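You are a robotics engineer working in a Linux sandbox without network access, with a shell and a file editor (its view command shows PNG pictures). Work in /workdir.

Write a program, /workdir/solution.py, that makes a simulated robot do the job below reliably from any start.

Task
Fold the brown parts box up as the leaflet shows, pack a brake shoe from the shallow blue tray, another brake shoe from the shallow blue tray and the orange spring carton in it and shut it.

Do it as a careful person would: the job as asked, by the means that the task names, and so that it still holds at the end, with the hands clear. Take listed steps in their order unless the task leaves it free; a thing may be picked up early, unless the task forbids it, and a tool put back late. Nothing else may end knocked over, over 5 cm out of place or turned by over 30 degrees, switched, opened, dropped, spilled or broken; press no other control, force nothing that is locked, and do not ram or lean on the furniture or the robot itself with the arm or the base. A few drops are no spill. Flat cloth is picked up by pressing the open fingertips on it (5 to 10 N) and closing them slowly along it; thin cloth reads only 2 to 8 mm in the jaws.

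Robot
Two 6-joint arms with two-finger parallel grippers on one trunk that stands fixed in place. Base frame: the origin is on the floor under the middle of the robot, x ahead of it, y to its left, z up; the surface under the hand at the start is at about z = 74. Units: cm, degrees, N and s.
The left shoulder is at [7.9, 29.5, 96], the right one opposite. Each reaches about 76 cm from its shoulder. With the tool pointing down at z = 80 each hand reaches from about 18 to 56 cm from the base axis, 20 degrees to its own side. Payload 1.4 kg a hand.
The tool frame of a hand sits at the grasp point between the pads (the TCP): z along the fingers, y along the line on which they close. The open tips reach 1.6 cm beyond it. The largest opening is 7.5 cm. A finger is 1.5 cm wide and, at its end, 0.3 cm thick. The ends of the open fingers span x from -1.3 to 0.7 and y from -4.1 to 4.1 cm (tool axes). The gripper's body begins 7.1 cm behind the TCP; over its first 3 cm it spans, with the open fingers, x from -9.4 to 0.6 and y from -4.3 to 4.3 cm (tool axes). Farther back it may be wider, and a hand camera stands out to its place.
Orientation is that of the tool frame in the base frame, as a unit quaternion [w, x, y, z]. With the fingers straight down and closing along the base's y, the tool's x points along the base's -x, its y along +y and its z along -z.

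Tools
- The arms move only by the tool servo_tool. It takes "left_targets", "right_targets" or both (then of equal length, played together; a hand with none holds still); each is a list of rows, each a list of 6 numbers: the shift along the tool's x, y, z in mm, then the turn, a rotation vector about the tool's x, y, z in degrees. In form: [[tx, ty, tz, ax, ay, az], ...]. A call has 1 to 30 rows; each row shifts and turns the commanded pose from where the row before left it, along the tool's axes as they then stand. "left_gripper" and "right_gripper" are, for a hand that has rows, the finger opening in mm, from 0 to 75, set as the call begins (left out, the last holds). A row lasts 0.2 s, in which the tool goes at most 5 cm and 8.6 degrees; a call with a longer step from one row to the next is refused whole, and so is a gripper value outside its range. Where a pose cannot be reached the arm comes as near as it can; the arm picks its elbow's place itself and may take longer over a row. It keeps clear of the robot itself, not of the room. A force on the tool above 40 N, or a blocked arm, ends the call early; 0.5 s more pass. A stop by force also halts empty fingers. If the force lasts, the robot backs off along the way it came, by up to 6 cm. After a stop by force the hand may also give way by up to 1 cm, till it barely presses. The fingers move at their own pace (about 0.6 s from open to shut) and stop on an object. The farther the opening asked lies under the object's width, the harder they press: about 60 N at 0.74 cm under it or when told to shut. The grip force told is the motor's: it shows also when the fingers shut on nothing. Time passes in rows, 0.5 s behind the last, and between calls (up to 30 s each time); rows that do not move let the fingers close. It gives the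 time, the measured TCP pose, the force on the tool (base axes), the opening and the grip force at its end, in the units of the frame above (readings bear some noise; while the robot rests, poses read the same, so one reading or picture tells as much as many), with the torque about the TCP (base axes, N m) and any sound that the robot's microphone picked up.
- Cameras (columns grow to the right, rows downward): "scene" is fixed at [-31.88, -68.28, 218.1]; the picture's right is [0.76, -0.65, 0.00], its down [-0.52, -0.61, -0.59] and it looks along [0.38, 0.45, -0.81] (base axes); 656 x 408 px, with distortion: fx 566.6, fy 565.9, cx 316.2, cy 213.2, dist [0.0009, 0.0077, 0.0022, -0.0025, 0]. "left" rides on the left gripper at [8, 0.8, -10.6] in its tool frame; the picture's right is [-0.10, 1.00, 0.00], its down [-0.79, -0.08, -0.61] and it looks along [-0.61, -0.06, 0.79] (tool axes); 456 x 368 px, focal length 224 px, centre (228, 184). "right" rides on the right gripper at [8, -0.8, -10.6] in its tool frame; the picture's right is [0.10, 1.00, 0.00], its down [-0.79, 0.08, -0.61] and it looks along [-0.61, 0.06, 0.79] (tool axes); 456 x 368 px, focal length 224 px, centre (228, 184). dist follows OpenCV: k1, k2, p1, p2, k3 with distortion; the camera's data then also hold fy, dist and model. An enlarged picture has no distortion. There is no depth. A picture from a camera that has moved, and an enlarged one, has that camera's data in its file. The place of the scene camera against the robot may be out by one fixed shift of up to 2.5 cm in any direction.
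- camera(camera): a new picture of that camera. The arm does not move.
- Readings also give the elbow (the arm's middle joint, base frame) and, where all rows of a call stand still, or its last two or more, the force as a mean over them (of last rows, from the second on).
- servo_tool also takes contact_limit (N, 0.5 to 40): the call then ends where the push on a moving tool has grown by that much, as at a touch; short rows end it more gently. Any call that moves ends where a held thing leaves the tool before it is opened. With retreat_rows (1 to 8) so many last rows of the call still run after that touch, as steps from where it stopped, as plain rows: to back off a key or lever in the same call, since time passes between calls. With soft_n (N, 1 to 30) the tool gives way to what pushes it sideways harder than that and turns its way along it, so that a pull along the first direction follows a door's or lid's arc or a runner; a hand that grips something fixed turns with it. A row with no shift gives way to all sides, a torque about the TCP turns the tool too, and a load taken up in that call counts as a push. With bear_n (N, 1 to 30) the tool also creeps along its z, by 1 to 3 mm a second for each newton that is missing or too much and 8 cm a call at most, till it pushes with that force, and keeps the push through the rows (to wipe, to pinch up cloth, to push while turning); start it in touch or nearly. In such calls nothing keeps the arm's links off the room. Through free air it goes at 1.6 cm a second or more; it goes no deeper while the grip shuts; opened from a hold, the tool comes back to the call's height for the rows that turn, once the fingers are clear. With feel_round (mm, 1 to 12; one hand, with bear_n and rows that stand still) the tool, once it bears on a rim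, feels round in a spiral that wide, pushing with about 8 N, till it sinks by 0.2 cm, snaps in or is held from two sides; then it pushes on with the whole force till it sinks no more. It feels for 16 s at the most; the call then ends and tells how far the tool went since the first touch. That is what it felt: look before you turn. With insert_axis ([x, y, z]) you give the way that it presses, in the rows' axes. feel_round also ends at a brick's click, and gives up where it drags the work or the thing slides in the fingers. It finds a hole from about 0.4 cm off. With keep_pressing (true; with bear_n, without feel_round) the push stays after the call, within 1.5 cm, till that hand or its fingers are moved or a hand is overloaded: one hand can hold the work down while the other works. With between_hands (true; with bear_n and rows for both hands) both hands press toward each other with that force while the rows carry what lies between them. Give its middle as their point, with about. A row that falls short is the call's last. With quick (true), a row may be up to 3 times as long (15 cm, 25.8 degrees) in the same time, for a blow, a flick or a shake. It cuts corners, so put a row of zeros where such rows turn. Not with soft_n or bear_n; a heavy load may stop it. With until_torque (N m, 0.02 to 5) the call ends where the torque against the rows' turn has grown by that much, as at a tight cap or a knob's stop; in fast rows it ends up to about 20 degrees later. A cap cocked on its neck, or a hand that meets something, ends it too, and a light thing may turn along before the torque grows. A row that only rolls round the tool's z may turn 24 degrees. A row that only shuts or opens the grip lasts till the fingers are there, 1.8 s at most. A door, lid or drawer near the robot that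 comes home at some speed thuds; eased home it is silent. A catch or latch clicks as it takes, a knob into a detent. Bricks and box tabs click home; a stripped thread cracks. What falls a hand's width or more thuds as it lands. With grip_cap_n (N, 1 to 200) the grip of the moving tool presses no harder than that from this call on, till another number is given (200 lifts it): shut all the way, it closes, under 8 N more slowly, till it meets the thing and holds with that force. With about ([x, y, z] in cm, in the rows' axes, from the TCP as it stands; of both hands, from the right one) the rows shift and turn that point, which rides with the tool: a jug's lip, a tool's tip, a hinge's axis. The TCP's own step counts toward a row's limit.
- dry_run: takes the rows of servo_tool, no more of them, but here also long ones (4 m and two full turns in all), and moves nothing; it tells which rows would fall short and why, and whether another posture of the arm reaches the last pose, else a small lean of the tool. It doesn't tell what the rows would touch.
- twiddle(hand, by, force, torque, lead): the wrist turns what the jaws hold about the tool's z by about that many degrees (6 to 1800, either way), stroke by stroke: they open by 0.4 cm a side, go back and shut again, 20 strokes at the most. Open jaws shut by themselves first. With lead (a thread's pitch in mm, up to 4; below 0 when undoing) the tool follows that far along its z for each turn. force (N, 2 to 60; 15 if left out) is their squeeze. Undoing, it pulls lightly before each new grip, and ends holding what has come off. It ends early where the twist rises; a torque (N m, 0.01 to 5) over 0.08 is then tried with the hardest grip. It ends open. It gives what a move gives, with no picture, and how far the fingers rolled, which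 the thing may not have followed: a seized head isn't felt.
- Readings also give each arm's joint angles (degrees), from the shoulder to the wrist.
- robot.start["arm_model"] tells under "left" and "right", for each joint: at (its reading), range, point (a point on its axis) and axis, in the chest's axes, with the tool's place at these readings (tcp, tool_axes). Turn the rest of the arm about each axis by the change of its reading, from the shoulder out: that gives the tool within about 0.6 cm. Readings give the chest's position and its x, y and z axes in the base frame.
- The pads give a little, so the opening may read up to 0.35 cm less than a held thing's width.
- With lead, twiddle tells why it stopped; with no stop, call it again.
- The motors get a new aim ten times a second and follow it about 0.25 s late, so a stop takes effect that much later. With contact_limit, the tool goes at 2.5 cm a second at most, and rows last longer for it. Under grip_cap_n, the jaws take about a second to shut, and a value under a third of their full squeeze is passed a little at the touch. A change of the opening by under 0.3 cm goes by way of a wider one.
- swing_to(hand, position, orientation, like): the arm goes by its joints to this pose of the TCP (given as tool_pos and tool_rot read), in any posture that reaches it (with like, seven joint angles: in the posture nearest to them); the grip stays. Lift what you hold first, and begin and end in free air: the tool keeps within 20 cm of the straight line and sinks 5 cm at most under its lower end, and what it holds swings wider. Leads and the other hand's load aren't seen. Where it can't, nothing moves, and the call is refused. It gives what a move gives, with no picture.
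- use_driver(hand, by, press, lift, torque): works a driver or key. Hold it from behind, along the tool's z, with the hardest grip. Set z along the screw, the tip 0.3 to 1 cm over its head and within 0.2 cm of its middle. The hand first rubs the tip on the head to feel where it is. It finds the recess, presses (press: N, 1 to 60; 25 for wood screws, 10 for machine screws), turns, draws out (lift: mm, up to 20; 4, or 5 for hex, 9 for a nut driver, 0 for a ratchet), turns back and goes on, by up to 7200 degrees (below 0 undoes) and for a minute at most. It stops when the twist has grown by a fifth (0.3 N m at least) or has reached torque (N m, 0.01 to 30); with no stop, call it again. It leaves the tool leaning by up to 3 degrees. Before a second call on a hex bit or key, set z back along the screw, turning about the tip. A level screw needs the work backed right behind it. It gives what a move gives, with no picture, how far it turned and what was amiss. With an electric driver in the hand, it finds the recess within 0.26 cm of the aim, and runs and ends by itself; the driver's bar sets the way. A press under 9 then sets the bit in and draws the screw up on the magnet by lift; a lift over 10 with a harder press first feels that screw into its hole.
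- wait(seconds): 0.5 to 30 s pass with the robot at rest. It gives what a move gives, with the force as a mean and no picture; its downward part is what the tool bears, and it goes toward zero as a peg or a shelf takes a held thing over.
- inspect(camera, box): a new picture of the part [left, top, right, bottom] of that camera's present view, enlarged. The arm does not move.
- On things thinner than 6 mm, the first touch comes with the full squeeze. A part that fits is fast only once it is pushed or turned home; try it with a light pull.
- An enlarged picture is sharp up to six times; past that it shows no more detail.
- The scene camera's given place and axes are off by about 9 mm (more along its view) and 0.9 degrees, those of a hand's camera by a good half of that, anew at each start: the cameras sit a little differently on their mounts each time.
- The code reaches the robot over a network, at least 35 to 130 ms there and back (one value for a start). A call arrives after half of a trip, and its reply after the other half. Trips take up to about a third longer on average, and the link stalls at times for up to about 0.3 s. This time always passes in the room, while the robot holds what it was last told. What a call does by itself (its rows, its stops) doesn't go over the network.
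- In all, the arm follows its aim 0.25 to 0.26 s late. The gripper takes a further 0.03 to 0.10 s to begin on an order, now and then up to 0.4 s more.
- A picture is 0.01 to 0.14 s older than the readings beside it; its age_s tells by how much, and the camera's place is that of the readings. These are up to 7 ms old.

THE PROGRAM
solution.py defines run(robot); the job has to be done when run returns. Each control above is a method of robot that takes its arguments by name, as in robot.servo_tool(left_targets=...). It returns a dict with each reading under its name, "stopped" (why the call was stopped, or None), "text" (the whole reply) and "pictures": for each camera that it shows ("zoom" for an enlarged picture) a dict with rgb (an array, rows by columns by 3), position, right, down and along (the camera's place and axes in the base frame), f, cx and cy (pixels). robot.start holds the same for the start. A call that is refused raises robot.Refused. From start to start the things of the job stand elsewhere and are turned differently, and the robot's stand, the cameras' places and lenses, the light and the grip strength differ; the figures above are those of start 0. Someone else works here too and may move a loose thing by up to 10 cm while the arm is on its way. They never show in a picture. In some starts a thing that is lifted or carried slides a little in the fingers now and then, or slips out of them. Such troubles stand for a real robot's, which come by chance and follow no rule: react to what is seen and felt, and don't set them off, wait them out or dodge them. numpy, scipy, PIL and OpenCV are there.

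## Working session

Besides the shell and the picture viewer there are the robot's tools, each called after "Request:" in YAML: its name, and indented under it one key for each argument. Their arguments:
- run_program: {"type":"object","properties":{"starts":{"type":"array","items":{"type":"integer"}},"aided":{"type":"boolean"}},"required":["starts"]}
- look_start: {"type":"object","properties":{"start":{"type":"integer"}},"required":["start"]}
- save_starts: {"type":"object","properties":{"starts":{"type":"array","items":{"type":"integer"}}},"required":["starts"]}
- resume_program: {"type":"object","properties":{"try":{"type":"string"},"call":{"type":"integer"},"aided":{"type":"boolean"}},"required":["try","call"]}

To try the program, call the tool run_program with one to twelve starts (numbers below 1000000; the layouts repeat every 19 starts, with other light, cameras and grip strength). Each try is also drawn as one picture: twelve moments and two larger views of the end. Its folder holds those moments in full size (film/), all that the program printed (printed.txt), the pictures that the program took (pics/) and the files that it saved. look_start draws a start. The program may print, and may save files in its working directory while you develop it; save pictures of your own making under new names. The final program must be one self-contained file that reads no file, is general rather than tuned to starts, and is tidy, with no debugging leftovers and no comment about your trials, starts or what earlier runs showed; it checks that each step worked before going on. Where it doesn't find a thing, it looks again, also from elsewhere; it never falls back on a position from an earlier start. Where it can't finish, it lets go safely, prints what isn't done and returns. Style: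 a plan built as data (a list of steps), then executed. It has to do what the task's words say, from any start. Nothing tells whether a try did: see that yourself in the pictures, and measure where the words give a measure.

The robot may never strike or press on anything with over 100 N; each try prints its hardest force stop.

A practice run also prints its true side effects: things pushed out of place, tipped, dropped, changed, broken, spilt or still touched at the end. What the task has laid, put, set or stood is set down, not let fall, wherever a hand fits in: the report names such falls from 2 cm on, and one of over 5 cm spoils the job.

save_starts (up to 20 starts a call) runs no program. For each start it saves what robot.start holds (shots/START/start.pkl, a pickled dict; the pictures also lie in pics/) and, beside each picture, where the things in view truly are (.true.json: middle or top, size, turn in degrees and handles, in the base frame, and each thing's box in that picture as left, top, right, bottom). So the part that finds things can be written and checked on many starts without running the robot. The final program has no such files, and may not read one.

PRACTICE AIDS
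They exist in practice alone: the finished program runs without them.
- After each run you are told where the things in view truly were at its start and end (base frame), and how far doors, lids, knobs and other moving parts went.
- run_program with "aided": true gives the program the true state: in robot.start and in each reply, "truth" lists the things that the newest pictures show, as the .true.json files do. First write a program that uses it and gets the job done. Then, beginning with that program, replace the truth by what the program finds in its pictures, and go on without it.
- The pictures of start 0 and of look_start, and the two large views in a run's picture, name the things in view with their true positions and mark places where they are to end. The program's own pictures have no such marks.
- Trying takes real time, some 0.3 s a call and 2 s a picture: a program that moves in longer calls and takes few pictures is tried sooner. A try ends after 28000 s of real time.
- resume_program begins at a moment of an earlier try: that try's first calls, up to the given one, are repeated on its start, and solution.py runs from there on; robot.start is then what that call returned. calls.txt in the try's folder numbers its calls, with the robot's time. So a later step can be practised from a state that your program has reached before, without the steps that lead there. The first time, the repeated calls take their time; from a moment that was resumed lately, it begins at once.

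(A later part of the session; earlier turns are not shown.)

```bash
cd /workdir && cat s/z_dev.py b.py ed.py fake.py; cat exp/k1.py
```

```text
import sys,pickle,time,traceback,base64,zlib
np.set_printoptions(suppress=True,precision=1,linewidth=200)
SHORT={'x':'x','y':'y','yaw':'yaw','right side':'RS','left side':'LS','right front ear':'rfe','left front ear':'lfe','right back ear':'rbe','left back ear':'lbe','front wall':'FW','wall top':'WT','inner wall':'IW','back wall':'BW','lid':'LID','right lid wing':'rw','left lid wing':'lw','lid flap':'flap'}
class Spy:
    def __init__(self,robot):
        self.r=robot; self.start=robot.start; self.Refused=robot.Refused; self.T={}; self.n=0; self.log=open('log.txt','w'); self.data=[]; self.pics=[]; self.bench=None; self.trace=[]; self.note(robot.start)
    def note(self,r):
        if 'time' in r: self.last=r
        self.now={t['name'].replace('brown parts box ',''):t for t in r.get('truth') or []}; self.T.update(self.now); self.all=r.get('truth') or []
        if r.get('heard'): self.say('   HEARD',r['heard'])
    def say(self,*a):
        self.log.write(' '.join(str(x) for x in ['[%d]'%self.n]+[round(x,2) if isinstance(x,float) else x for x in a])+'\n'); self.log.flush()
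    def __getattr__(self,k):
        f=getattr(self.r,k)
        def g(**kw):
            r=f(**kw); self.n+=k!='dry_run'; self.note(r)
            if k in ('camera','inspect'): self.pics.append(r)
            elif self.bench:
                b=self.bench; A=[]
                for a in b.arms:
                    old=a.read,a.opening,a.heard; a.take(r); A.append((a.name+'_targets' in kw,b.box.local(a.aim.point),b.box.local(a.present(a.aim).point),a.opening,np.array(r[a.name+'_wrist_force']),rotvec(a.present(a.aim).axes@a.aim.axes.T))); a.read,a.opening,a.heard=old
                self.trace.append(dict(n=self.n,where=where(),truth=self.truth(),fresh=[k in self.now or k in POSE for k in STATE],tilt=self.T.get('brown parts box',{}).get('tilt'),belief=b.box.values.copy(),arms=A,parts=[(t['name'][:5],t['centre'],t['yaw'],t['tilt']) for t in self.all if 'shoe' in t['name'] or 'carton' in t['name']]))
            if r.get('stopped') and 'left the tool' not in r['stopped']: self.say('   STOP',r['stopped'][:100],where())
            return r
        return g
    def truth(self):
        T=self.T; b=T.get('brown parts box')
        if not b: return None
        piv={'back wall':(0,9.15),'front wall':(0,-9.15),'left side':(-9.65,0),'right side':(9.65,0)}
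        r=sum((complex(*T[k]['pivot'][:2])-complex(*b['centre'][:2]))*complex(*piv[k]).conjugate() for k in piv if k in self.now)
        yaw=float(np.clip(np.degrees(np.angle(r)),b['yaw']-.5,b['yaw']+.5)) if r else b['yaw']
        return np.array([*b['centre'][:2],yaw]+[T.get(k,{}).get('now',0) for k in STATE[3:]])
    def st(self,keys=None):
        t=self.truth()
        if t is None: return ''
        return '%s t%s '%(t[:3],self.T['brown parts box']['tilt'])+' '.join('%s%s=%.0f'%(SHORT[k],'' if k in self.now else '?',v) for k,v in zip(STATE[3:],t[3:]) if (SHORT[k] in keys.split() if keys else abs(v)>1.5))
def where(tb=None):
    return '>'.join('%s:%d'%(f.name,f.lineno) for f in (tb or traceback.extract_stack()) if 'solution' in f.filename and f.name not in ('g','where','run','carry_out','play','wrap','<module>'))
def state(b):
    return dict(arms=[{k:v for k,v in vars(a).items() if k not in ('robot','other','reply','aim')}|dict(aim=tuple(a.aim)) for a in b.arms],values=b.box.values.copy(),loose=b.box.loose.copy(),doubts=b.box.doubts.copy(),spread=b.sight.spread.copy(),
        bench={k:v for k,v in vars(b).items() if k not in ('robot','box','arms','left','right','sight')})
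def restore(b,s):
    for a,d in zip(b.arms,s['arms']): vars(a).update(d); a.aim=Aim(*d['aim'])
    b.box.values,b.box.doubts,b.sight.spread=s['values'].copy(),s['doubts'].copy(),s['spread'].copy(); vars(b).update(s['bench']); b.box.loose=s.get('loose',b.box.loose)
def after(cls,name,fn):
    old=getattr(cls,name)
    def wrap(s,*a,**k):
        r=old(s,*a,**k); fn(s,r,*a); return r
    setattr(cls,name,wrap)
def packed(n): return [{k:({c:dict(p,rgb=cv2.imencode('.png',p['rgb'])[1]) for c,p in x.items()} if k=='pictures' else x) for k,x in r.items()} for r in spy.pics[-n:]]
def run(robot):
    global spy,print
    spy=Spy(robot); FIRST=0
    if SAVED: spy.start=spy.wait(seconds=.5)
    bench=Bench(spy); t0=time.time(); shown=np.zeros(17); P=print
    if SAVED:
        c,FIRST,s=min(((c,f,pickle.loads(s)) for c,f,s in pickle.loads(zlib.decompress(base64.b64decode(SAVED)))),key=lambda e:sum(np.linalg.norm(a.read[0]-d['read'][0]) for a,d in zip(bench.arms,e[2]['arms'])))
        restore(bench,s); spy.n+=c
    spy.bench=bench; fit0=Sight.fit
    def fit(s,views,doubts):
        pre=pickle.dumps(state(bench)); ok=fit0(s,views,doubts); t=spy.truth(); v=bench.box.values
        spy.data.append(dict(n=spy.n,state=pre,replies=packed(len(views)),doubts=doubts,truth=t,fresh=[k in spy.now or k in POSE for k in STATE],ok=ok))
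        e=v-t if t is not None else 0*v
        ch=[i for i in range(3,17) if abs(v[i]-shown[i])>2.5 or (abs(e[i])>3 and STATE[i] in spy.now)]; shown[ch]=v[ch]
        spy.say('  look' if ok else '  LOOK FAILED',v[:3],'' if t is None else 'e%s'%e[:3],*['%s=%.0f'%(SHORT[STATE[i]],v[i])+('(%+.0f)'%e[i] if abs(e[i])>1.5 else '') for i in ch],'q%.2f,%.2f,%d'%s.quality)
        return ok
    Sight.fit=fit
    after(Crease,'grip',lambda s,r:spy.say('   held',s.held_at))
    lk0=Part.likeness; loc0=Part.locate; SC=[]
    def lk(s,*a): r=lk0(s,*a); SC.append(r.max()); return r
    def loc(s,view,middle,radius,taken):
        p=loc0(s,view,middle,radius,taken); tr=[np.array([*(np.array(t['centre'])+('shoe' in s.name)*1.5*rot(UP,t['yaw'])[:,1])[:2],t['yaw']]) for t in spy.all if s.name in t['name']]
        spy.data.append(dict(n=spy.n,state=pickle.dumps(state(bench)),replies=packed(1),part=type(s).__name__,args=(middle,radius,taken),truth=tr))
        spy.say('  part %.2f'%max(SC[-13:]),p,'e%s'%wrapped(min((p-t for t in tr),key=lambda e:np.hypot(*e[:2])),180) if tr and p is not None else ''); return p
    Part.likeness=lk; Part.locate=loc
    after(Pack,'pick_up',lambda s,r,*a:spy.say('   opening',s.right.opening))
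    after(Pack,'bring',lambda s,r,pick,pitch,slot:spy.say('   brought' if r else '   LOST',pitch,s.box.place((*slot[:2],0))[:2]))
    exec(HOOKS,globals())
    states={}
    try:
        for index,(what,kind,settings) in list(enumerate(PLAN))[FIRST:LAST]:
            states[index]=(spy.n,pickle.dumps(state(bench))); spy.say('STEP',index,what,'t=%.0f/%.0f'%(spy.last['time'],time.time()-t0))
            step=kind(bench,**settings)
            def print(m):
                spy.say('TROUBLE',m.split(': ',1)[1][:200],where(traceback.extract_tb(sys.exc_info()[2])),spy.st())
                if STRICT: raise KeyboardInterrupt
            if not carry_out(bench,what,step): spy.say('FAILED',what); break
        else: states[index+1]=(spy.n,pickle.dumps(state(bench))); spy.say('ALL DONE')
    except KeyboardInterrupt: pass
    except Exception: spy.say(traceback.format_exc()[-900:])
    spy.camera(camera='scene'); spy.say('END',spy.st(),'t=%.0f/%.0f'%(spy.last['time'],time.time()-t0))
    pickle.dump(spy.trace,open('trace.pkl','wb')); pickle.dump(states,open('states.pkl','wb')); pickle.dump(spy.data,open('looks.pkl','wb'))

#!/usr/bin/env python3
"""b.py [final] | [last=N] [from=TRY:STEP] [strict] [hooks=file]"""
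import sys,glob,pickle,base64,zlib,py_compile
A=dict((a.split('=')+[''])[:2] for a in sys.argv[1:])
src=''.join(open(f).read() for f in sorted(glob.glob('/workdir/s/[a-y]_*.py')))
if 'final' not in A:
    S=[]
    for e in A['from'].split(',') if 'from' in A else []:
        t,first=e.split(':'); first=int(first); d=glob.glob(f'/workdir/runs/{t}*')[0]
        call,saved=pickle.load(open(d+'/states.pkl','rb'))[first]; print(d.split('/')[-1],'call',call); S.append((call,int(A.get('step',first)),saved))
    saved=S and base64.b64encode(zlib.compress(pickle.dumps(S)))
    src+=open('/workdir/s/z_dev.py').read()+f"\nLAST,STRICT={A.get('last')},{'strict' in A}\nSAVED={saved!r}\nHOOKS={open(A['hooks']).read() if 'hooks' in A else ''!r}\n"
open(A.get('out','/workdir/solution.py'),'w').write(src); py_compile.compile(A.get('out','/workdir/solution.py'),doraise=True)
def sub(p,a,b):
    import glob
    p=glob.glob('/workdir/s/'+p+'_*')[0] if len(p)==1 else p
    s=open(p).read(); assert s.count(a)==1,(p,a,s.count(a)); open(p,'w').write(s.replace(a,b))
def between(p,a,b,new):
    import glob
    p=glob.glob('/workdir/s/'+p+'_*')[0] if len(p)==1 else p
    s=open(p).read(); assert s.count(a)==1,(p,a,s.count(a)); i=s.index(a); j=s.index(b,i+1) if b else len(s); open(p,'w').write(s[:i]+new+s[j:])
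"""offline check of reach on all layouts: a robot that follows every command, a sight that sees what is expected"""
exec(open('/tmp/lib.py').read()); import traceback
BOX=[(37,21,15),(30,16,-7),(38.5,23.3,3),(34.9,12.5,-13),(35.9,16.4,-12),(27.2,23.4,-19),(35.8,14.8,21),(30.8,20.2,7),(37.4,15,16),(33.6,25.7,12),(30,10.1,13),(45.2,24.9,31),(33.1,17.9,-4),(28.9,23.2,-20),(25.9,13.6,-1),(28.7,26.6,19),(34.6,24.8,-34),(37.9,22.6,8),(40.8,26.2,1)]
class Fake:
    Refused=KeyError
    def __init__(s,n): s.start=pickle.load(open(f'shots/{n}/start.pkl','rb')); s.r=dict(s.start); s.r['stopped']=None; s.r['heard']='click'; s.n=0
    def wait(s,**k): return s.r
    swing_to=wait
    def servo_tool(s,**k):
        s.n+=1
        for h in ('left','right'):
            w,x,y,z=s.r[h+'_tool_rot']; R=Rotation.from_quat([x,y,z,w]); p=np.array(s.r[h+'_tool_pos'],float)
            for row in k.get(h+'_targets',[]):
                p=p+R.apply(row[:3])/10; R=R*Rotation.from_rotvec(row[3:],degrees=True)
                q,sl=joints_for(1 if h=='left' else -1,p,R.as_matrix()); m=Chain(1 if h=='left' else -1,q).clearance(max(s.r[h+"_opening"],k.get(h+"_gripper",0)/10)); room=min(*(q-JOINT_RANGE[:,0]),*(JOINT_RANGE[:,1]-q),5*sl)
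                if m<.4 or room<0:
                    key=('guard' if m<.4 else 'joint',h,s.what,[f.name+':%d'%f.lineno for f in traceback.extract_stack() if re.search('/[e-p]_',f.filename)][-1]); s.warn[key]=min(s.warn.get(key,99),round(float(m if m<.4 else room),1))
            x,y,z,w=R.as_quat(); s.r[h+'_tool_rot']=[w,x,y,z]; s.r[h+'_tool_pos']=p
            if h+'_gripper' in k: s.r[h+'_opening']=max(.2,k[h+'_gripper']/10)
        return s.r
looks=[0]
def look(s,*a,**k): looks[0]+=1; return 0
Bench.look=look; Sight.fingertips=lambda s,a:0; View=lambda *a:0; g0=Crease.grip
def grip(s): g0(s); s.held_at=1.7
Crease.grip=grip
def items(n):
    T={}
    for f in glob.glob(f'shots/{n}/pics/*.true.json'):
        j=json.load(open(f))
        for t in (j if isinstance(j,list) else j['things']): T[(t['name'],*t.get('centre',[0]))]=t
    S=sorted((t for t in T.values() if 'shoe' in t['name']),key=lambda t:t['yaw'])
    return [np.array([*(np.array(t['centre'])+1.5*rot(UP,t['yaw'])[:,1])[:2],t['yaw']]) for t in S]+[np.array([*(2*np.array(S[0]['centre'])-S[1]['centre'])[:2],S[0]['yaw']])]
Pack.holding=lambda s:True; p0=Pack.bring
def bring(s,pick,pitch,slot):
    H=pick.about(ZERO)+HAND@pick.axes.T; o.append('%s p%d x%s u%.1f v%.1f y%.0f;'%(pick.point[:2].round(),pitch,(pick.axes[:2,0]*9).round(),*slot[:2],H[H[:,2]<85,1].min(initial=0))+'SWAY%.0f'%(57*pick.axes[2,1])*int(abs(pick.axes[2,1])>.01)); s.flip=pick.axes[:2,0]@(cos(I[len(b.packed)][2]),sin(I[len(b.packed)][2]))<0; return p0(s,pick,pitch,slot)
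Pack.bring=bring; c0=Pack.check
def check(s,pitch,slot):
    I[len(b.packed)]=np.array([*b.box.place((*slot[:2],0))[:2],slot[2]+b.box['yaw']+180*s.flip]); return c0(s,pitch,slot)
Pack.check=check; Part.locate=lambda *a:I[len(b.packed)]
for n in eval(sys.argv[1]):
    I=items(n)
    def match(s,v): s.box.values[:3]=BOX[n]; return True
    FindBox.match=match; rb=Fake(n); rb.warn={}; b=Bench(rb); o=[]
    for what,kind,st in PLAN:
        rb.what=what; looks[0]=0
        try:
            step=kind(b,**st)
            def go():
                if not step.done(): step.prepare(); step.act()
            go()
            if kind is Calibrate: o.append(looks[0])
            if not step.done(): o.append('NOT DONE '+what)
        except Trouble as e: o.append((what,str(e),[f.name+':%d'%f.lineno for f in traceback.extract_tb(e.__traceback__)][2:-1])); break
    print(n,rb.n,*o,rb.warn or '')
class Force(Fetch):
    def done(s): return s.finished
class Exp(Crease):
    def act(s):
        arm,aim=s.left,s.aim; span=s.depth; s.hover()
        T=[(-2.3,14,16,18,2.5),(-3.8,14,16,18,2.5),(-1,14,16,18,2.5),(-2.3,17,16,21,2.5),(-2.3,17,18,21,5),(-2.3,14,16,21,5),(-2.3,20,18,24,2.5),(-3.8,17,16,21,2.5),(-2.3,14,16,18,0),(-2.3,12,16,18,2.5),(-2.3,14,16,18,2.5)]
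        for start,squeeze,push,p2,inward in T:
          try:
            arm.move(aim(span/2,1.2,start),grip=span+1.6)
            arm.move(aim(span/2,.7,start),pace=1)
            arm.move(aim(span/2,.12,start,down=3),pace=.12,rest=1)
            arm.move(grip=span-.1)
            arm.move(aim(.1,.25,start,-arm.opening/2,push,inward),pace=1); o0=arm.opening
            arm.move(grip=span-2,cap=squeeze,rest=1); o1=arm.opening; g=spy.last['left_grip_force']; a0=spy.T[s.panel]['now']
            inner=-arm.opening/2
            arm.move(*[aim(.1,.25,t,inner,p2,inward*max(0,1-t/30)) for t in (2,12)],pace=.9)
            spy.say('X',start,squeeze,push,p2,inward,'open',o0,o1,arm.opening,'g',g,'ang',a0,spy.T[s.panel]['now'])
            arm.move(aim(.1,.25,0,inner,13),aim(.1,.25,0,inner,2),pace=1.4)
            arm.move(aim(span/2,2,0),grip=span+1.6)
          except Trouble as e: spy.say('X',start,squeeze,push,p2,inward,str(e)[:80]); s.bench.let_go()
          s.hover()
        s.finished=True
class Probe(Step):
    def act(s):
        b=s.bench; L=b.left; rng=np.random.default_rng(int(b.found_x*1000)); out=[]
        b.right.travel(Aim(np.array([30,-40,97.]),axes_from(-UP,-X)))
        for G in (7.5,3.5):
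          L.travel(Aim(np.array([36,22,92.]),axes_from(-UP,-X)),grip=G); L.move(rest=3); n0=len(out)
          while len(out)<n0+70:
            k=len(out)%3
            if k==0: R=rot(UP,rng.uniform(-25,25))@axes_from((-sin(t:=rng.uniform(-50,30)),0,-cos(t)),Y*rng.choice([1,-1]))
            else: R=from_rotvec([*rng.normal(0,12,2),0])@rot(UP,rng.uniform(-115,115))@axes_from(-UP,-X)
            p=np.array([36,rng.uniform(10,50),TABLE+rng.uniform(0,3 if k==0 else 10)]); tcp=p-R@TIP
            def ok(x):
                q,sl=joints_for(1,tcp+X*(x-36),R); return min(*(q-JOINT_RANGE[:,0]),*(JOINT_RANGE[:,1]-q),5*sl)>1
            m=lambda x:Chain(1,joints_for(1,tcp+X*(x-36),R)[0]).clearance(G)
            xs=[x for x in np.arange(40,12,-1.) if ok(x) and -5<m(x)<5]
            if len(xs)<5 or m(xs[0])<2.5 or m(xs[-1])>-2: continue
            a,c=tcp+X*(xs[0]-36),tcp+X*(xs[-1]-36); p0,R0=L.command
            rows=[[*(R0.T@(a-p0)*10),*rotvec(R0.T@R)],[*(R.T@(c-a)*10),0,0,0]]
            out.append((a,c,R,G,spy.r.dry_run(left_targets=[[float(v) for v in w] for w in rows])['text']))
        pickle.dump(out,open('guard.pkl','wb')); s.finished=True
PLAN[2:]=[('fetch',Force,dict(panel='right side',along=ZERO,camera=Y,place=(38.5,20,0))),('lw',Exp,dict(panel='left lid wing',along=Y,camera=-Y)),('probe',Probe,{})]
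```

```bash
cd /workdir && ls runs | tail -12; cat tr.py; grep -H -A1 -B2 STOP runs/092*/log.txt | cut -c1-220 | head -30
```

```text
089_start53
089_start56
090_start38
091_start38
091_start42
091_start47
091_start49
091_start53
091_start56
092_start42
092_start49
092_start53
#!/usr/bin/env python3
"""tr.py TRY a b "keys": trace of servo calls (truth, tip aim and miss, opening, force)"""
import sys,glob,pickle,re,numpy as np
K='x y yaw RS LS rfe lfe rbe lbe FW WT IW BW LID rw lw flap'.split(); f=lambda v,p=1:' '.join('%.*f'%(p,x) for x in v)
for d in pickle.load(open(glob.glob(f'/workdir/runs/{sys.argv[1]}*')[0]+'/trace.pkl','rb')):
    if int(sys.argv[2])<=d['n']<=int(sys.argv[3]):
        w=[x for x in d['where'].split('>') if x.split(':')[0] not in ('move','travel','wait')]; w=(['?']+w)[-1]; t=d['truth']; ks=sys.argv[4].split()
        print(d['n'],w,*([] if t is None else [f(t[:3]),'t%s'%d['tilt'] if d['tilt'] else '','|',*['%.0f%s'%(t[K.index(k)],'' if d['fresh'][K.index(k)] else '?') for k in ks if k in K]]),*['|%s %s d %s o%.1f'%(n,f(a[1]),f(a[2]-a[1]),a[3])+(' F '+f(a[4],0))*('F' in ks)+(' r '+f(a[5],0))*('r' in ks) for n,a in zip('LR',d['arms']) if a[0] or n in ks],*(d['parts'] if 'parts' in ks else []))
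runs/092_start42/log.txt-[44]   look [ 34.9  16.5 -11. ] e[-0.8 -0.   0.9] RS=22 q1.00,0.97,329
runs/092_start42/log.txt-[56]   look [ 34.4  16.7 -11.6] e[-0.8 -0.   0.8] RS=38 q1.00,0.97,319
runs/092_start42/log.txt:[65]    STOP stopped in row 2 (left hand): the force on the tool passed its limit at 40 N (the readings are from  act:1081>act:1070>stroke:1003>move:271
runs/092_start42/log.txt-[68] TROUBLE the left arm was halted: stopped in row 2 (left hand): the force on the tool passed its limit at 40 N (the readings are from after the stop); the commanded pose is now the measured o
```

```bash
cd /workdir && cat s/c_box.py s/d_eye.py
```

```text
# ---------------------------------------------------------------- the box

def mirrored(points):
    return [(-u, v) for u, v in points[::-1]]


def symmetric(points):
    return points + mirrored(points)


# The blank's frame: u toward the right side, v toward the lid, w up from the table.
CARD = 0.3
SIDE = [(9.65, -8.83), (14.75, -8.83), (14.75, 8.83), (9.65, 8.83)]
FRONT_EAR = [(9.97, -8.83), (9.97, -14.74), (13.55, -14.74), (14.55, -12.78), (14.55, -8.83)]
BACK_EAR = [(14.55, 8.83), (14.55, 12.63), (13.55, 14.6), (9.97, 14.6), (9.97, 8.83)]
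WING = [(9.25, 14.88), (10.08, 15.05), (10.93, 15.63), (11.78, 16.56), (12.63, 17.88),
        (13.48, 19.58), (13.48, 29.2), (9.25, 30.85)]
SLOT = [(3.48, -8.72), (7.13, -8.72), (7.13, -8.25), (3.48, -8.25)]


class Panel(NamedTuple):
    parent: str
    crease: tuple  # the middle of its crease
    out: tuple     # the way from the crease to its free edge
    outline: list


PANELS = {
    'base': Panel('', (0, 0), (0, 0), symmetric([(9.65, -9.15), (9.65, 9.15)])),
    'right side': Panel('base', (9.65, 0), (1, 0), SIDE),
    'left side': Panel('base', (-9.65, 0), (-1, 0), mirrored(SIDE)),
    'right front ear': Panel('right side', (12.26, -8.83), (0, -1), FRONT_EAR),
    'left front ear': Panel('left side', (-12.26, -8.83), (0, -1), mirrored(FRONT_EAR)),
    'right back ear': Panel('right side', (12.26, 8.83), (0, 1), BACK_EAR),
    'left back ear': Panel('left side', (-12.26, 8.83), (0, 1), mirrored(BACK_EAR)),
    'front wall': Panel('base', (0, -9.15), (0, -1), symmetric([(9.8, -14.26), (9.8, -9.65), (9.65, -9.15)])),
    'wall top': Panel('front wall', (0, -14.26), (0, -1), symmetric([(9.35, -14.93), (9.35, -14.26)])),
    'inner wall': Panel('wall top', (0, -14.93), (0, -1), symmetric(
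        [(3.55, -19.77), (3.75, -20.07), (6.85, -20.07), (7.05, -19.77), (9.05, -19.77), (9.35, -14.93)])),
    'back wall': Panel('base', (0, 9.15), (0, 1), symmetric([(9.65, 9.15), (9.65, 14.26)])),
    'lid': Panel('back wall', (0, 14.26), (0, 1), symmetric([(9.25, 14.26), (9.25, 31.58)])),
    'right lid wing': Panel('lid', (9.25, 22.9), (1, 0), WING),
    'left lid wing': Panel('lid', (-9.25, 22.9), (-1, 0), mirrored(WING)),
    'lid flap': Panel('lid', (0, 31.58), (0, 1), symmetric([(8.7, 31.58), (7.55, 35.8)])),
}
POSE = ('x', 'y', 'yaw')
STATE = POSE + tuple(PANELS)[1:]
SET = 0.59  # the share of its deepest fold that a crease keeps when it was held there


def lineage(name):
    return [name] + lineage(PANELS[name].parent) if name else []


class Blank:
    """The flat blank as a map of its panels, and points along their rims."""
    SCALE, CORNER, SPACING = 25, np.array([-15.2, -20.6]), 0.5

    def __init__(self):
        self.map = np.full((57 * self.SCALE, 31 * self.SCALE), 255, np.uint8)
        shapes = [(index, panel.outline, index) for index, panel in enumerate(PANELS.values())]
        shapes += [(0, SLOT, 255), (0, mirrored(SLOT), 255)]
        for _, outline, label in shapes:
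            corners = ((np.array(outline) - self.CORNER) * self.SCALE - 0.5) * 16
            cv2.fillPoly(self.map, [corners.astype(np.int32)], label, shift=4)
        rims = []
        for index, outline, _ in shapes:
            for start, end in zip(np.array(outline), np.roll(outline, -1, axis=0)):
                count = int(np.linalg.norm(end - start) / self.SPACING)
                for share in (np.arange(count) + 0.5) / max(count, 1):
                    point = np.append(start + (end - start) * share, CARD / 2)
                    out = np.cross(np.append(unit(end - start), 0), UP)
                    rims.append((index, point, -out if self.panel_at(point + 0.1 * out) == index else out))
        self.owner, self.points, self.outs = map(np.array, zip(*rims))
        self.cut = self.panel_at(self.points + 0.1 * self.outs) == 255
        self.moves = np.array([[key in POSE or key in lineage(name) for key in STATE] for name in PANELS])[self.owner]
        self.solids = [np.array([(u, v, w) for u, v in panel.outline for w in (0, CARD)]) for panel in PANELS.values()]

    def panel_at(self, points):
        cells = np.clip((points[..., :2] - self.CORNER) * self.SCALE, 0, np.array(self.map.shape[::-1]) - 1).astype(int)
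        return self.map[cells[..., 1], cells[..., 0]]


BLANK = Blank()


class Shape:
    """The box in space for given values of STATE."""

    def __init__(self, values):
        placed = {'base': (rot(UP, values[2]), np.array([values[0], values[1], TABLE]))}
        hinges = [(UP, placed['base'][1])]
        for name, angle in zip(STATE[3:], values[3:]):
            panel = PANELS[name]
            turn, shift = placed[panel.parent]
            axis, pivot = np.array([panel.out[1], -panel.out[0], 0.0]), np.array([*panel.crease, CARD / 2])
            folded = turn @ from_rotvec(axis * angle)
            placed[name] = folded, shift + (turn - folded) @ pivot
            hinges.append((turn @ axis, shift + turn @ pivot))
        self.turns, self.shifts = map(np.array, zip(*placed.values()))
        self.axes, self.pivots = map(np.array, zip(*hinges))
        turns = self.turns[BLANK.owner]
        self.points = np.einsum('nij,nj->ni', turns, BLANK.points) + self.shifts[BLANK.owner]
        self.outs, self.normals = np.einsum('nij,nj->ni', turns, BLANK.outs), turns[:, :, 2]

    def solids(self):
        return [solid @ turn.T + shift for solid, turn, shift in zip(BLANK.solids, self.turns, self.shifts)]

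    def reach(self, origin, rays):
        """How far each ray gets before it meets a panel, as a multiple of its length."""
        starts = np.einsum('pji,pj->pi', self.turns, origin - self.shifts)[:, None]
        ways = rays @ self.turns
        lengths = (CARD / 2 - starts[..., 2]) / (ways[..., 2] + 1e-9)
        met = BLANK.panel_at(starts + ways * lengths[..., None]) == np.arange(len(PANELS))[:, None]
        return np.where(met & (lengths > 0), lengths, np.inf).min(axis=0)

    def slopes(self, which, gradients):
        """How far the rim points `which` move along their `gradients` for a change in each value."""
        turning = np.cross(self.points[which], gradients) @ self.axes.T - gradients @ np.cross(self.axes, self.pivots).T
        return np.column_stack([gradients[:, :2], np.radians(turning)]) * BLANK.moves[which]


class Box:
    """Where the box is believed to lie, how far each crease is folded, and what may have changed since the last look."""

    def __init__(self):
        self.values = np.zeros(len(STATE))
        self.doubts = np.zeros(len(STATE))
        self.loose = np.ones(len(STATE))

    def __getitem__(self, key):
        return self.values[STATE.index(key)]

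    def expect(self, key, value, doubt):
        self.values[STATE.index(key)], self.doubts[STATE.index(key)] = value, doubt

    def doubt(self, keys, doubt):
        for key in keys:
            self.expect(key, self[key], doubt)

    def lock(self, angles):
        for key, angle in angles.items():
            self.values[STATE.index(key)], self.loose[STATE.index(key)] = angle, 0

    def height(self):
        return Shape(self.values).points[:, 2].max() - TABLE

    def way(self, uvw):
        return rot(UP, self['yaw']) @ np.asarray(uvw, float)

    def place(self, uvw):
        return np.array([self['x'], self['y'], TABLE]) + self.way(uvw)

    def local(self, point):
        return rot(UP, -self['yaw']) @ (point - self.place(ZERO))

    def aim(self, uvw, z, x, at=TIP, force=ZERO):
        return Aim(self.place(uvw), axes_from(self.way(z), self.way(x)), np.asarray(at, float), self.way(force))


# ---------------------------------------------------------------- seeing

CAMERA_MOUNT = {'left': ((7.97, 0.785, -10.68), (-28.47, -31.37, 91.78)),
                'right': ((7.95, -0.786, -10.71), (-30.56, -27.71, 81.11))}
CARD_COLOUR = (1.195, 1, 0.737)
JOINT_SCATTER = np.array([0.08, 0.08, 0.1, 0.2, 0.2, 0.2])  # degrees that the arm's model leaves open


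def sample(picture, spots):
    """The picture's values at `spots` (rows by columns by 2), and zero outside it."""
    return cv2.remap(picture, spots.astype(np.float32), None, cv2.INTER_LINEAR) if spots.size else spots[..., 0]


class View:
    """A new picture of a hand's camera, or of a `part` of it, and what its pixels show."""

    def __init__(self, arm, part=None):
        reply = arm.robot.inspect(camera=arm.name, box=part) if part else arm.robot.camera(camera=arm.name)
        picture = reply['pictures']['zoom' if part else arm.name]
        offset, turn = CAMERA_MOUNT[arm.name]
        axes = from_rotvec(rotvec(np.column_stack([picture[key] for key in ('right', 'down', 'along')]))) @ from_rotvec(turn).T
        arm.read = picture['position'] - axes @ offset, axes
        self.arm, self.joints = arm, arm.joints(arm.aim)
        self.focal, self.centre = picture['f'], np.array([picture['cx'], picture['cy']]) - 0.5
        self.rgb = cv2.GaussianBlur(np.asarray(picture['rgb'], np.float32), (0, 0), 0.7)
        self.size = self.rgb.shape[:2]
        self.place(arm.errors)

    def pose(self, errors):
        position, axes = self.arm.pose_at(self.joints, errors)
        offset, turn = CAMERA_MOUNT[self.arm.name]
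        return position + axes @ (offset + errors[9:12]), axes @ from_rotvec(errors[12:]) @ from_rotvec(turn)

    def place(self, errors):
        self.position, self.axes = self.pose(errors)

    def sway(self):
        """The camera's shift and turn for a change in each of the arm's errors."""
        position, axes = self.pose(self.arm.errors)
        poses = [self.pose(self.arm.errors + change) for change in 0.01 * np.eye(15)]
        return 100 * np.array([[*(p - position), *np.radians(rotvec(a @ axes.T))] for p, a in poses]).T

    def project(self, points):
        seen = (points - self.position) @ self.axes
        return seen[..., :2] / np.maximum(seen[..., 2:], 1.0) * self.focal + self.centre

    def rays(self, spots):
        return (spots - self.centre) / self.focal @ self.axes[:, :2].T + self.axes[:, 2]

    def on_level(self, spots, height):
        rays = self.rays(spots)
        return self.position + rays * (height - self.position[2]) / np.minimum(rays[..., 2:], -0.01)

    def slopes(self, points, ways):
        """How far the points' pictures move along `ways` as the points move, and as the arm's errors change."""
        seen = (points - self.position) @ self.axes
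        tilt = -np.sum(ways * seen[:, :2], axis=1) / seen[:, 2]
        gradients = np.column_stack([ways, tilt]) @ self.axes.T * self.focal / seen[:, 2:]
        return gradients, -np.column_stack([gradients, np.cross(points - self.position, gradients)]) @ self.sway

    def cover(self, solids):
        mask = np.zeros(self.size, np.uint8)
        for solid in solids:
            if ((solid - self.position) @ self.axes[:, 2]).max() > 1:
                cv2.fillConvexPoly(mask, cv2.convexHull((self.project(solid) * 16).astype(np.int32)), 1, shift=4)
        return mask

    def free(self):
        """1 where the robot is not in the way."""
        solids = []
        for arm in (self.arm, self.arm.other):
            position, axes = arm.pose_at(arm.joints(arm.aim), arm.errors)
            parts = [(FINGER + Y * arm.opening / 2) * (1, side, 1) for side in (1, -1)] + [PALM - 0.9 * UP] + arm.load
            if arm is not self.arm:
                parts += [WRIST, CAMERA]
                joints = Chain(arm.side, arm.joints()).points
                solids += [np.vstack([CUBE * 5 + a, CUBE * 5 + b]) for a, b in zip(joints[2:4], joints[3:5])]
            solids += [position + part @ axes.T for part in parts]
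        hidden = self.cover(solids)
        for height in (SHELF[2], SHELF[3] + 4):
            points = self.on_level(np.indices(self.size[::-1]).T, min(height, self.position[2]))
            hidden[(points[..., 0] < SHELF[0] + 2) & (np.abs(points[..., 1]) < SHELF[1] + 4)] = 1
        return 1 - cv2.dilate(hidden, np.ones((11, 11))).astype(np.float32)

    def colours(self):
        """Red, green and blue without the camera's cast; till that is known from the card, the gripper counts as grey."""
        body = self.rgb[-45:-10, 170:290].mean(axis=(0, 1)) + 2
        return cv2.split((self.rgb + 2) * (body[1] / body if self.arm.balance is None else self.arm.balance))

    def learn_cast(self, shape):
        inside = cv2.erode(self.cover(shape.solids()), np.ones((15, 15))) * self.free > 0
        if self.arm.balance is None and inside.sum() > 8000:
            cast = (np.median(self.rgb[inside], axis=0) + 2) / CARD_COLOUR
            self.arm.balance = np.float32(cast[1] / cast)

    def tint(self):
        """How much a pixel leans to red rather than blue, and to green rather than either."""
        red, green, blue = np.log(self.colours)
        return red - blue, green - (red + blue) / 2

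    def card(self):
        """From 1 for card to -1 for anything else, and 0 where the robot is in the way."""
        warm, green = self.tint
        off_hue = np.abs(green - 0.11 * warm) - 0.07 - 0.09 * warm
        typical = np.median(np.append(warm[(warm > 0.33) & (off_hue < 0) & (self.free > 0)], [0.46] * 500))
        return np.clip(np.minimum((warm - min(typical, 0.58) + 0.17) / 0.11, -off_hue / 0.04), -1, 1) * self.free

    def flutes(self):
        """Up to 1 on the dark flutes that show in the card's cut edges."""
        dark = cv2.morphologyEx(np.log(self.colours[0] + 10), cv2.MORPH_BLACKHAT, np.ones((7, 7)))
        near_card = cv2.dilate(self.card, np.ones((5, 5))) > 0
        return np.tanh(cv2.GaussianBlur(dark * near_card * self.free, (0, 0), 1.2) / 0.3)

    def rims(self, shape):
        """The rim points that make the box's outline and those whose cut edge shows: numbers, places, ways out."""
        sight = self.position - shape.points
        distance = np.linalg.norm(sight, axis=1)
        facing, flat = (np.sum(sight * way, axis=1) / distance for way in (shape.outs, shape.normals))
        points = shape.points + shape.normals * (np.sign(flat) * (facing < 0) * CARD / 2)[:, None]
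        spots = self.project(points)
        ways = (self.project(points + 0.1 * np.cross(shape.normals, shape.outs)) - spots) @ [[0, 1], [-1, 0]]
        ways *= (np.sign(flat) / (np.linalg.norm(ways, axis=1) + 1e-9))[:, None]
        seen = np.flatnonzero((sample(self.free, spots[None])[0] > 0.99) & (sight @ self.axes[:, 2] < -5))
        beyond = [shape.reach(self.position, self.rays(spots[seen] + gap * ways[seen])) for gap in (1.5, 4)]
        cut = seen[BLANK.cut[seen] & (facing * CARD * self.focal / distance > 1.2)[seen]]
        cut = cut[(points[cut, 2] > TABLE + 1) & (shape.reach(self.position, -sight[cut]) > 1 - 0.3 / distance[cut])]
        return seen[np.isinf(beyond).all(axis=0)], cut, points, ways

    def mismatch(self, shape):
        """Less, the more card the shape covers and the more flutes lie on its cut edges."""
        _, cut, points, _ = self.rims(shape)
        lengths = BLANK.SPACING * self.focal / np.linalg.norm(points[cut] - self.position, axis=1)
        flutes = (sample(self.flutes, self.project(points[cut])[None])[0] - 0.3) @ lengths
        return -(float(np.sum(self.card[self.cover(shape.solids()) > 0])) + 4 * flutes) / 40

    def edges(self, shape, span):
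        """Seeks the rims up to `span` pixels from where they should be: their numbers, places, ways out and offsets."""
        outline, cut, points, ways = self.rims(shape)
        steps = np.arange(-span, span + 1.0)

        def across(picture, which, offsets):
            return sample(picture, self.project(points[which])[:, None] + ways[which, None] * offsets[..., None])

        fall = sum(across(self.card, outline, steps - gap) - across(self.card, outline, steps + gap)
                   for gap in (0.5, 1.5, 2.5, 3.5)) / 8
        best = np.argmax(fall - 0.2 * (steps / span) ** 2, axis=1)
        brown = across(self.colours[0] - 1.08 * self.colours[2], outline, steps[best, None] + np.arange(-3, 4))
        share = np.clip((brown - brown[:, -1:]) / np.maximum(brown[:, :1] - brown[:, -1:], 3), -0.2, 1.2)
        sharp = np.take_along_axis(fall, best[:, None], 1)[:, 0] > 0.6
        offsets = (steps[best] - 3.5 + share.sum(axis=1))[sharp]

        cut = np.setdiff1d(cut, outline)
        dark = across(self.flutes, cut, steps) - 0.2 * (steps / span) ** 2
        nearby = steps[np.argmax(dark, axis=1), None] + np.arange(-2, 3)
        weights = across(self.flutes, cut, nearby) ** 4 + 1e-9
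        fluted = dark.max(axis=1, initial=0) > 0.35
        which = np.concatenate([outline[sharp], cut[fluted]])
        return which, points[which], ways[which], np.append(offsets, np.average(nearby, 1, weights)[fluted])

    def agreement(self, shape):
        """The share of card in what the shape covers, the share of its outline that is seen, and that outline's length."""
        covered = self.card[cv2.erode(self.cover(shape.solids()), np.ones((3, 3))) * self.free > 0]
        outline, (which, _, _, offsets) = self.rims(shape)[0], self.edges(shape, 4)
        return np.array([np.sum(covered > -0.5), covered.size, np.isin(which[np.abs(offsets) < 2], outline).sum(), outline.size])


class Sight:
    """Fits the box, and at first also the arms' errors, to what the hands' cameras show."""
    ARM_DOUBTS = np.array([0.45] * 3 + [2.2] * 3 + [0.4, 0.4, 0.25] + [0.5] * 3 + [0.35, 0.35, 1.0])

    def __init__(self, box, arms):
        self.box, self.arms = box, arms
        self.places = {arm.name: len(STATE) + 15 * index + np.arange(15) for index, arm in enumerate(arms)}
        self.spread = np.diag(np.concatenate([box.doubts, self.ARM_DOUBTS, self.ARM_DOUBTS]) ** 2)

    def belief(self):
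        return np.concatenate([self.box.values] + [arm.errors for arm in self.arms])

    def believe(self, values, spread):
        self.box.values, self.box.doubts = values[:len(STATE)], np.zeros(len(STATE))
        self.spread = spread[:len(self.spread), :len(self.spread)]
        for arm in self.arms:
            arm.errors = values[self.places[arm.name]]

    def settle(self):
        """Takes the arms' errors as known from now on."""
        self.spread[len(STATE):] = self.spread[:, len(STATE):] = 0

    def fingertips(self, arm):
        """Finds how the camera sits on the hand from where the open fingertips show in front of the card."""
        view = View(arm, [114, 92, 342, 276])
        position, axes = arm.pose_at(view.joints, arm.errors)
        points, offsets = [], []
        for side in (1, -1):
            points += [position + axes @ (0.61, side * (arm.opening / 2 + 0.15), 1.5)] * 2
            spot = view.project(points[-1])
            finger = view.cover([position + (FINGER + Y * arm.opening / 2) * (1, side, 1) @ axes.T])
            near = cv2.getRectSubPix(view.rgb.max(axis=2), (201, 201), tuple(spot.round()))
            likeness = cv2.matchTemplate(np.log(near + 5), cv2.getRectSubPix(np.float32(finger), (61, 61), tuple(spot.round())),
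                                         cv2.TM_CCOEFF_NORMED)
            least, _, (left, top), _ = cv2.minMaxLoc(likeness)
            window = near[top + 10:top + 51, left + 15:left + 46]
            dark = np.uint8(window < np.percentile(window, (3, 70)).mean())
            rows, columns = np.nonzero(cv2.morphologyEx(dark, cv2.MORPH_OPEN, np.ones((3, 3))))
            if least > -0.74 or not rows.size or rows.min() == 0:
                raise Trouble(f'the {arm.name} fingertips do not show')
            offsets += list(spot.round() - spot + (left - 85 + columns[rows < rows.min() + 4].mean(), top - 90 + rows.min()))
        slopes = np.zeros((4, len(self.spread)))
        slopes[:, self.places[arm.name][9:]] = view.slopes(np.array(points), np.vstack([np.eye(2)] * 2))[1][:, 9:]
        gain = self.spread @ slopes.T @ np.linalg.inv(slopes @ self.spread @ slopes.T + 0.8 ** 2 * np.eye(4))
        self.believe(self.belief() + gain @ offsets, self.spread - gain @ slopes @ self.spread)

    @staticmethod
    def search(views, start, doubts):
        """Tries other values for what is in much doubt, in ever finer steps; gives the best and their mismatch."""
        def cost(values):
            shape = Shape(values)
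            return sum(view.mismatch(shape) for view in views) + np.log1p(((values - start) / (doubts + 0.01)) ** 2).sum()

        best, least = start, cost(start)
        moves = [(index, step * (1, 1, 3)[index], 2) for step in (4, 2, 1, 0.5) for index in range(3) if step < doubts[0]]
        folds = [(index, 4, int(doubts[index] * 0.6)) for index in range(3, len(STATE)) if doubts[index] > 5]
        for index, step, count in moves + folds + moves[-6:]:
            for values in best + np.outer(np.arange(-count, count + 1) * step, np.eye(len(STATE))[index]):
                mismatch = cost(values) if index < 3 or -40 * ('ear' in STATE[index]) - 3 < values[index] < 110 else least
                if mismatch < least:
                    best, least = values, mismatch
        return best, least

    def refine(self, views, start, doubts):
        """Moves the rims onto the edges in the views, weighed against what was believed; gives values and spread."""
        size = len(self.spread)
        prior = np.append(self.belief(), np.zeros(6 * len(views)))
        spread = np.diag(np.concatenate([doubts, np.zeros(30), *[JOINT_SCATTER] * len(views)]) ** 2)
        loose = np.append(self.box.loose, np.ones(30))
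        spread[:size, :size] += self.spread * np.outer(loose, loose)
        values = np.concatenate([start, prior[len(STATE):]])
        for span in (30, 20, 12, 8, 5, 4, 4, 0):
            for index, view in enumerate(views):
                view.place(values[self.places[view.arm.name]] + np.append(values[size + 6 * index:][:6], np.zeros(9)))
            if not span:
                break
            shape, normal, pull = Shape(values), 0, 0
            for index, view in enumerate(views):
                which, points, ways, offsets = view.edges(shape, span)
                gradients, by_errors = view.slopes(points, ways)
                slopes = np.zeros((len(which), len(prior)))
                slopes[:, :len(STATE)] = shape.slopes(which, gradients)
                slopes[:, self.places[view.arm.name]] = by_errors
                slopes[:, size + 6 * index:size + 6 * index + 6] = by_errors[:, :6]
                weighed = slopes.T / (2 + 2 * (5 * offsets / span) ** 2)
                normal, pull = normal + weighed @ slopes, pull + weighed @ (offsets + slopes @ (values - prior))
            narrowed = np.linalg.solve(np.eye(len(prior)) + spread @ normal, spread)
            values = prior + narrowed @ pull
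        return values, narrowed

    def fit(self, views, doubts):
        """Takes up what the views show, if the box's model can be made to agree with them."""
        values, spread = self.refine(views, self.search(views, self.box.values, doubts)[0], doubts)
        card, covered, found, outline = sum(view.agreement(Shape(values)) for view in views)
        self.quality = card / (covered + 1), found / (outline + 1), found
        agrees = card > 0.9 * covered and found > 0.6 * outline and found > 25
        if agrees:
            self.believe(values, spread)
            for view in views:
                view.learn_cast(Shape(values))
        return agrees
```

```bash
cd /workdir && ./tr.py 092_start42 33 66 "RS F" | cut -c1-130; sed -n 1,155p s/a_geom.py | sed -n 1,60p
```

```text
33 stroke:995 35.9 16.4 -11.5  | 0 |L 12.2 -0.0 1.2 d 0.1 -0.1 0.2 o6.7 F -2 1 1
34 stroke:996 35.9 16.4 -11.5  | 0 |L 12.2 -0.0 0.7 d 0.0 -0.1 0.1 o6.7 F -2 1 1
35 stroke:997 35.9 16.4 -11.5  | 0 |L 12.2 -0.0 0.1 d -0.1 -0.1 0.0 o6.7 F -1 -1 4
36 stroke:998 35.7 16.5 -11.7  | 1 |L 12.2 -0.0 0.1 d -0.1 -0.1 0.0 o5.0 F -1 -0 2
37 stroke:999 35.7 16.5 -11.7  | 1 |L 9.7 -0.0 0.2 d -0.1 -0.4 -0.1 o5.0 F 2 -1 16
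38 stroke:1000 35.7 16.5 -11.7  | 1 |L 9.7 -0.0 0.2 d -0.1 -0.2 -0.1 o4.9 F 4 -2 16
39 stroke:1003 35.7 16.5 -11.7  | 53 |L 9.7 -0.0 0.2 d -0.1 -0.3 0.1 o4.7 F -2 -1 14
40 stroke:1005 35.7 16.5 -11.8  | 29 |L 9.7 -0.0 0.2 d -0.0 -0.2 0.1 o4.7 F -1 -1 13
41 stroke:1006 35.7 16.5 -11.9  | 22 |L 10.7 -0.0 6.1 d -0.1 0.0 -0.1 o6.1 F 1 1 -2
42 hover:816 35.7 16.5 -11.9  | 22 |L 10.6 0.0 9.0 d -0.0 -0.1 0.1 o6.5 F -0 0 0
45 stroke:995 35.7 16.5 -11.9  | 22 |L 12.0 -0.0 3.1 d -0.0 -0.1 0.2 o6.4 F -1 0 -0
46 stroke:996 35.7 16.5 -11.9  | 22 |L 12.0 -0.0 0.7 d 0.0 -0.0 -0.0 o6.4 F -0 0 2
47 stroke:997 35.7 16.5 -11.9  | 22 |L 12.0 -0.0 0.1 d -0.3 -0.0 0.0 o6.3 F -2 1 4
48 stroke:998 35.5 16.6 -12.0  | 24 |L 12.0 -0.0 0.1 d -0.3 -0.0 0.0 o4.7 F 0 -0 2
49 stroke:999 35.5 16.6 -12.0  | 23 |L 9.8 0.0 0.2 d -0.3 -0.0 -0.0 o4.7 F 0 -2 13
50 stroke:1000 35.5 16.6 -12.0  | 24 |L 9.8 0.0 0.2 d -0.3 -0.0 -0.0 o4.5 F -0 -0 14
51 stroke:1003 35.5 16.6 -12.0  | 78 |L 9.8 0.0 0.2 d -0.3 -0.2 0.1 o4.2 F -3 -0 14
52 stroke:1005 35.5 16.6 -12.1  | 54 |L 9.8 0.0 0.2 d -0.2 -0.1 0.1 o4.2 F -2 0 14
53 stroke:1006 35.2 16.7 -12.4  | 38 |L 10.5 0.0 6.1 d -0.1 -0.1 -0.1 o5.7 F -0 0 -1
54 hover:816 35.2 16.7 -12.4  | 38 |L 10.7 -0.0 9.0 d -0.0 -0.0 0.1 o6.5 F -1 0 -0
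57 stroke:995 35.2 16.7 -12.4  | 38 |L 11.7 -0.0 4.3 d -0.0 -0.1 0.1 o5.6 F -2 1 1
58 stroke:996 35.2 16.7 -12.4  | 38 |L 11.7 -0.0 0.7 d 0.0 -0.1 0.1 o5.6 F -1 1 0
59 stroke:997 35.2 16.7 -12.4  | 38 |L 11.7 -0.0 0.1 d -0.2 0.0 0.0 o5.6 F -0 -1 4
60 stroke:998 35.1 16.8 -12.6  | 41 |L 11.7 -0.0 0.1 d -0.4 -0.0 0.0 o3.9 F -0 0 4
61 stroke:999 35.1 16.8 -12.6  | 41 |L 9.8 0.0 0.2 d -0.4 -0.0 -0.1 o3.9 F -0 0 13
62 stroke:1000 34.8 17.0 -12.6  | 59 |L 9.8 0.0 0.2 d -1.4 0.1 0.4 o2.3 F 4 -2 -0
63 stroke:1000 34.8 17.0 -12.6  | 60 |L 9.8 0.0 0.2 d -1.4 0.1 -0.0 o2.1 F -1 -1 15
64 stroke:1003 34.8 17.0 -12.6 t2 | 71 |L 9.8 0.0 0.2 d -0.5 0.1 0.8 o2.1 F -3 2 1
65 stroke:1003 34.6 17.1 -12.6  | 72 |L 9.8 0.0 0.2 d -0.7 0.0 0.2 o2.1 F 1 -0 1
66 loosen:339 34.5 17.1 -12.9  | 60 |L 9.8 0.0 0.2 d -0.3 0.0 0.3 o3.1 F 0 0 1
import contextlib
import functools
import itertools
import math
import re
from typing import NamedTuple

import cv2
import numpy as np
from scipy import spatial
from scipy.spatial.transform import Rotation

X, Y, UP = np.eye(3)
ZERO = np.zeros(3)
TABLE = 74.0


class Trouble(Exception):
    """A move or a step did not go as planned."""


# ---------------------------------------------------------------- geometry

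def sin(degrees):
    return math.sin(math.radians(degrees))


def cos(degrees):
    return math.cos(math.radians(degrees))


def unit(v):
    v = np.asarray(v, float)
    return v / np.linalg.norm(v)


def from_rotvec(degrees):
    return cv2.Rodrigues(np.radians(np.asarray(degrees, float)))[0]


def rotvec(matrix):
    return np.degrees(Rotation.from_matrix(matrix).as_rotvec())


def rot(axis, degrees):
    return from_rotvec(unit(axis) * degrees)


def axes_from(z, x):
    """Tool axes with the fingers along z and the camera's side as near to x as can be."""
    z = unit(z)
    x = unit(np.asarray(x, float) - z * np.dot(x, z))
    return np.column_stack([x, np.cross(z, x), z])


def wrapped(degrees, period=360):
    return (degrees + period / 2) % period - period / 2


# ---------------------------------------------------------------- kinematics
```

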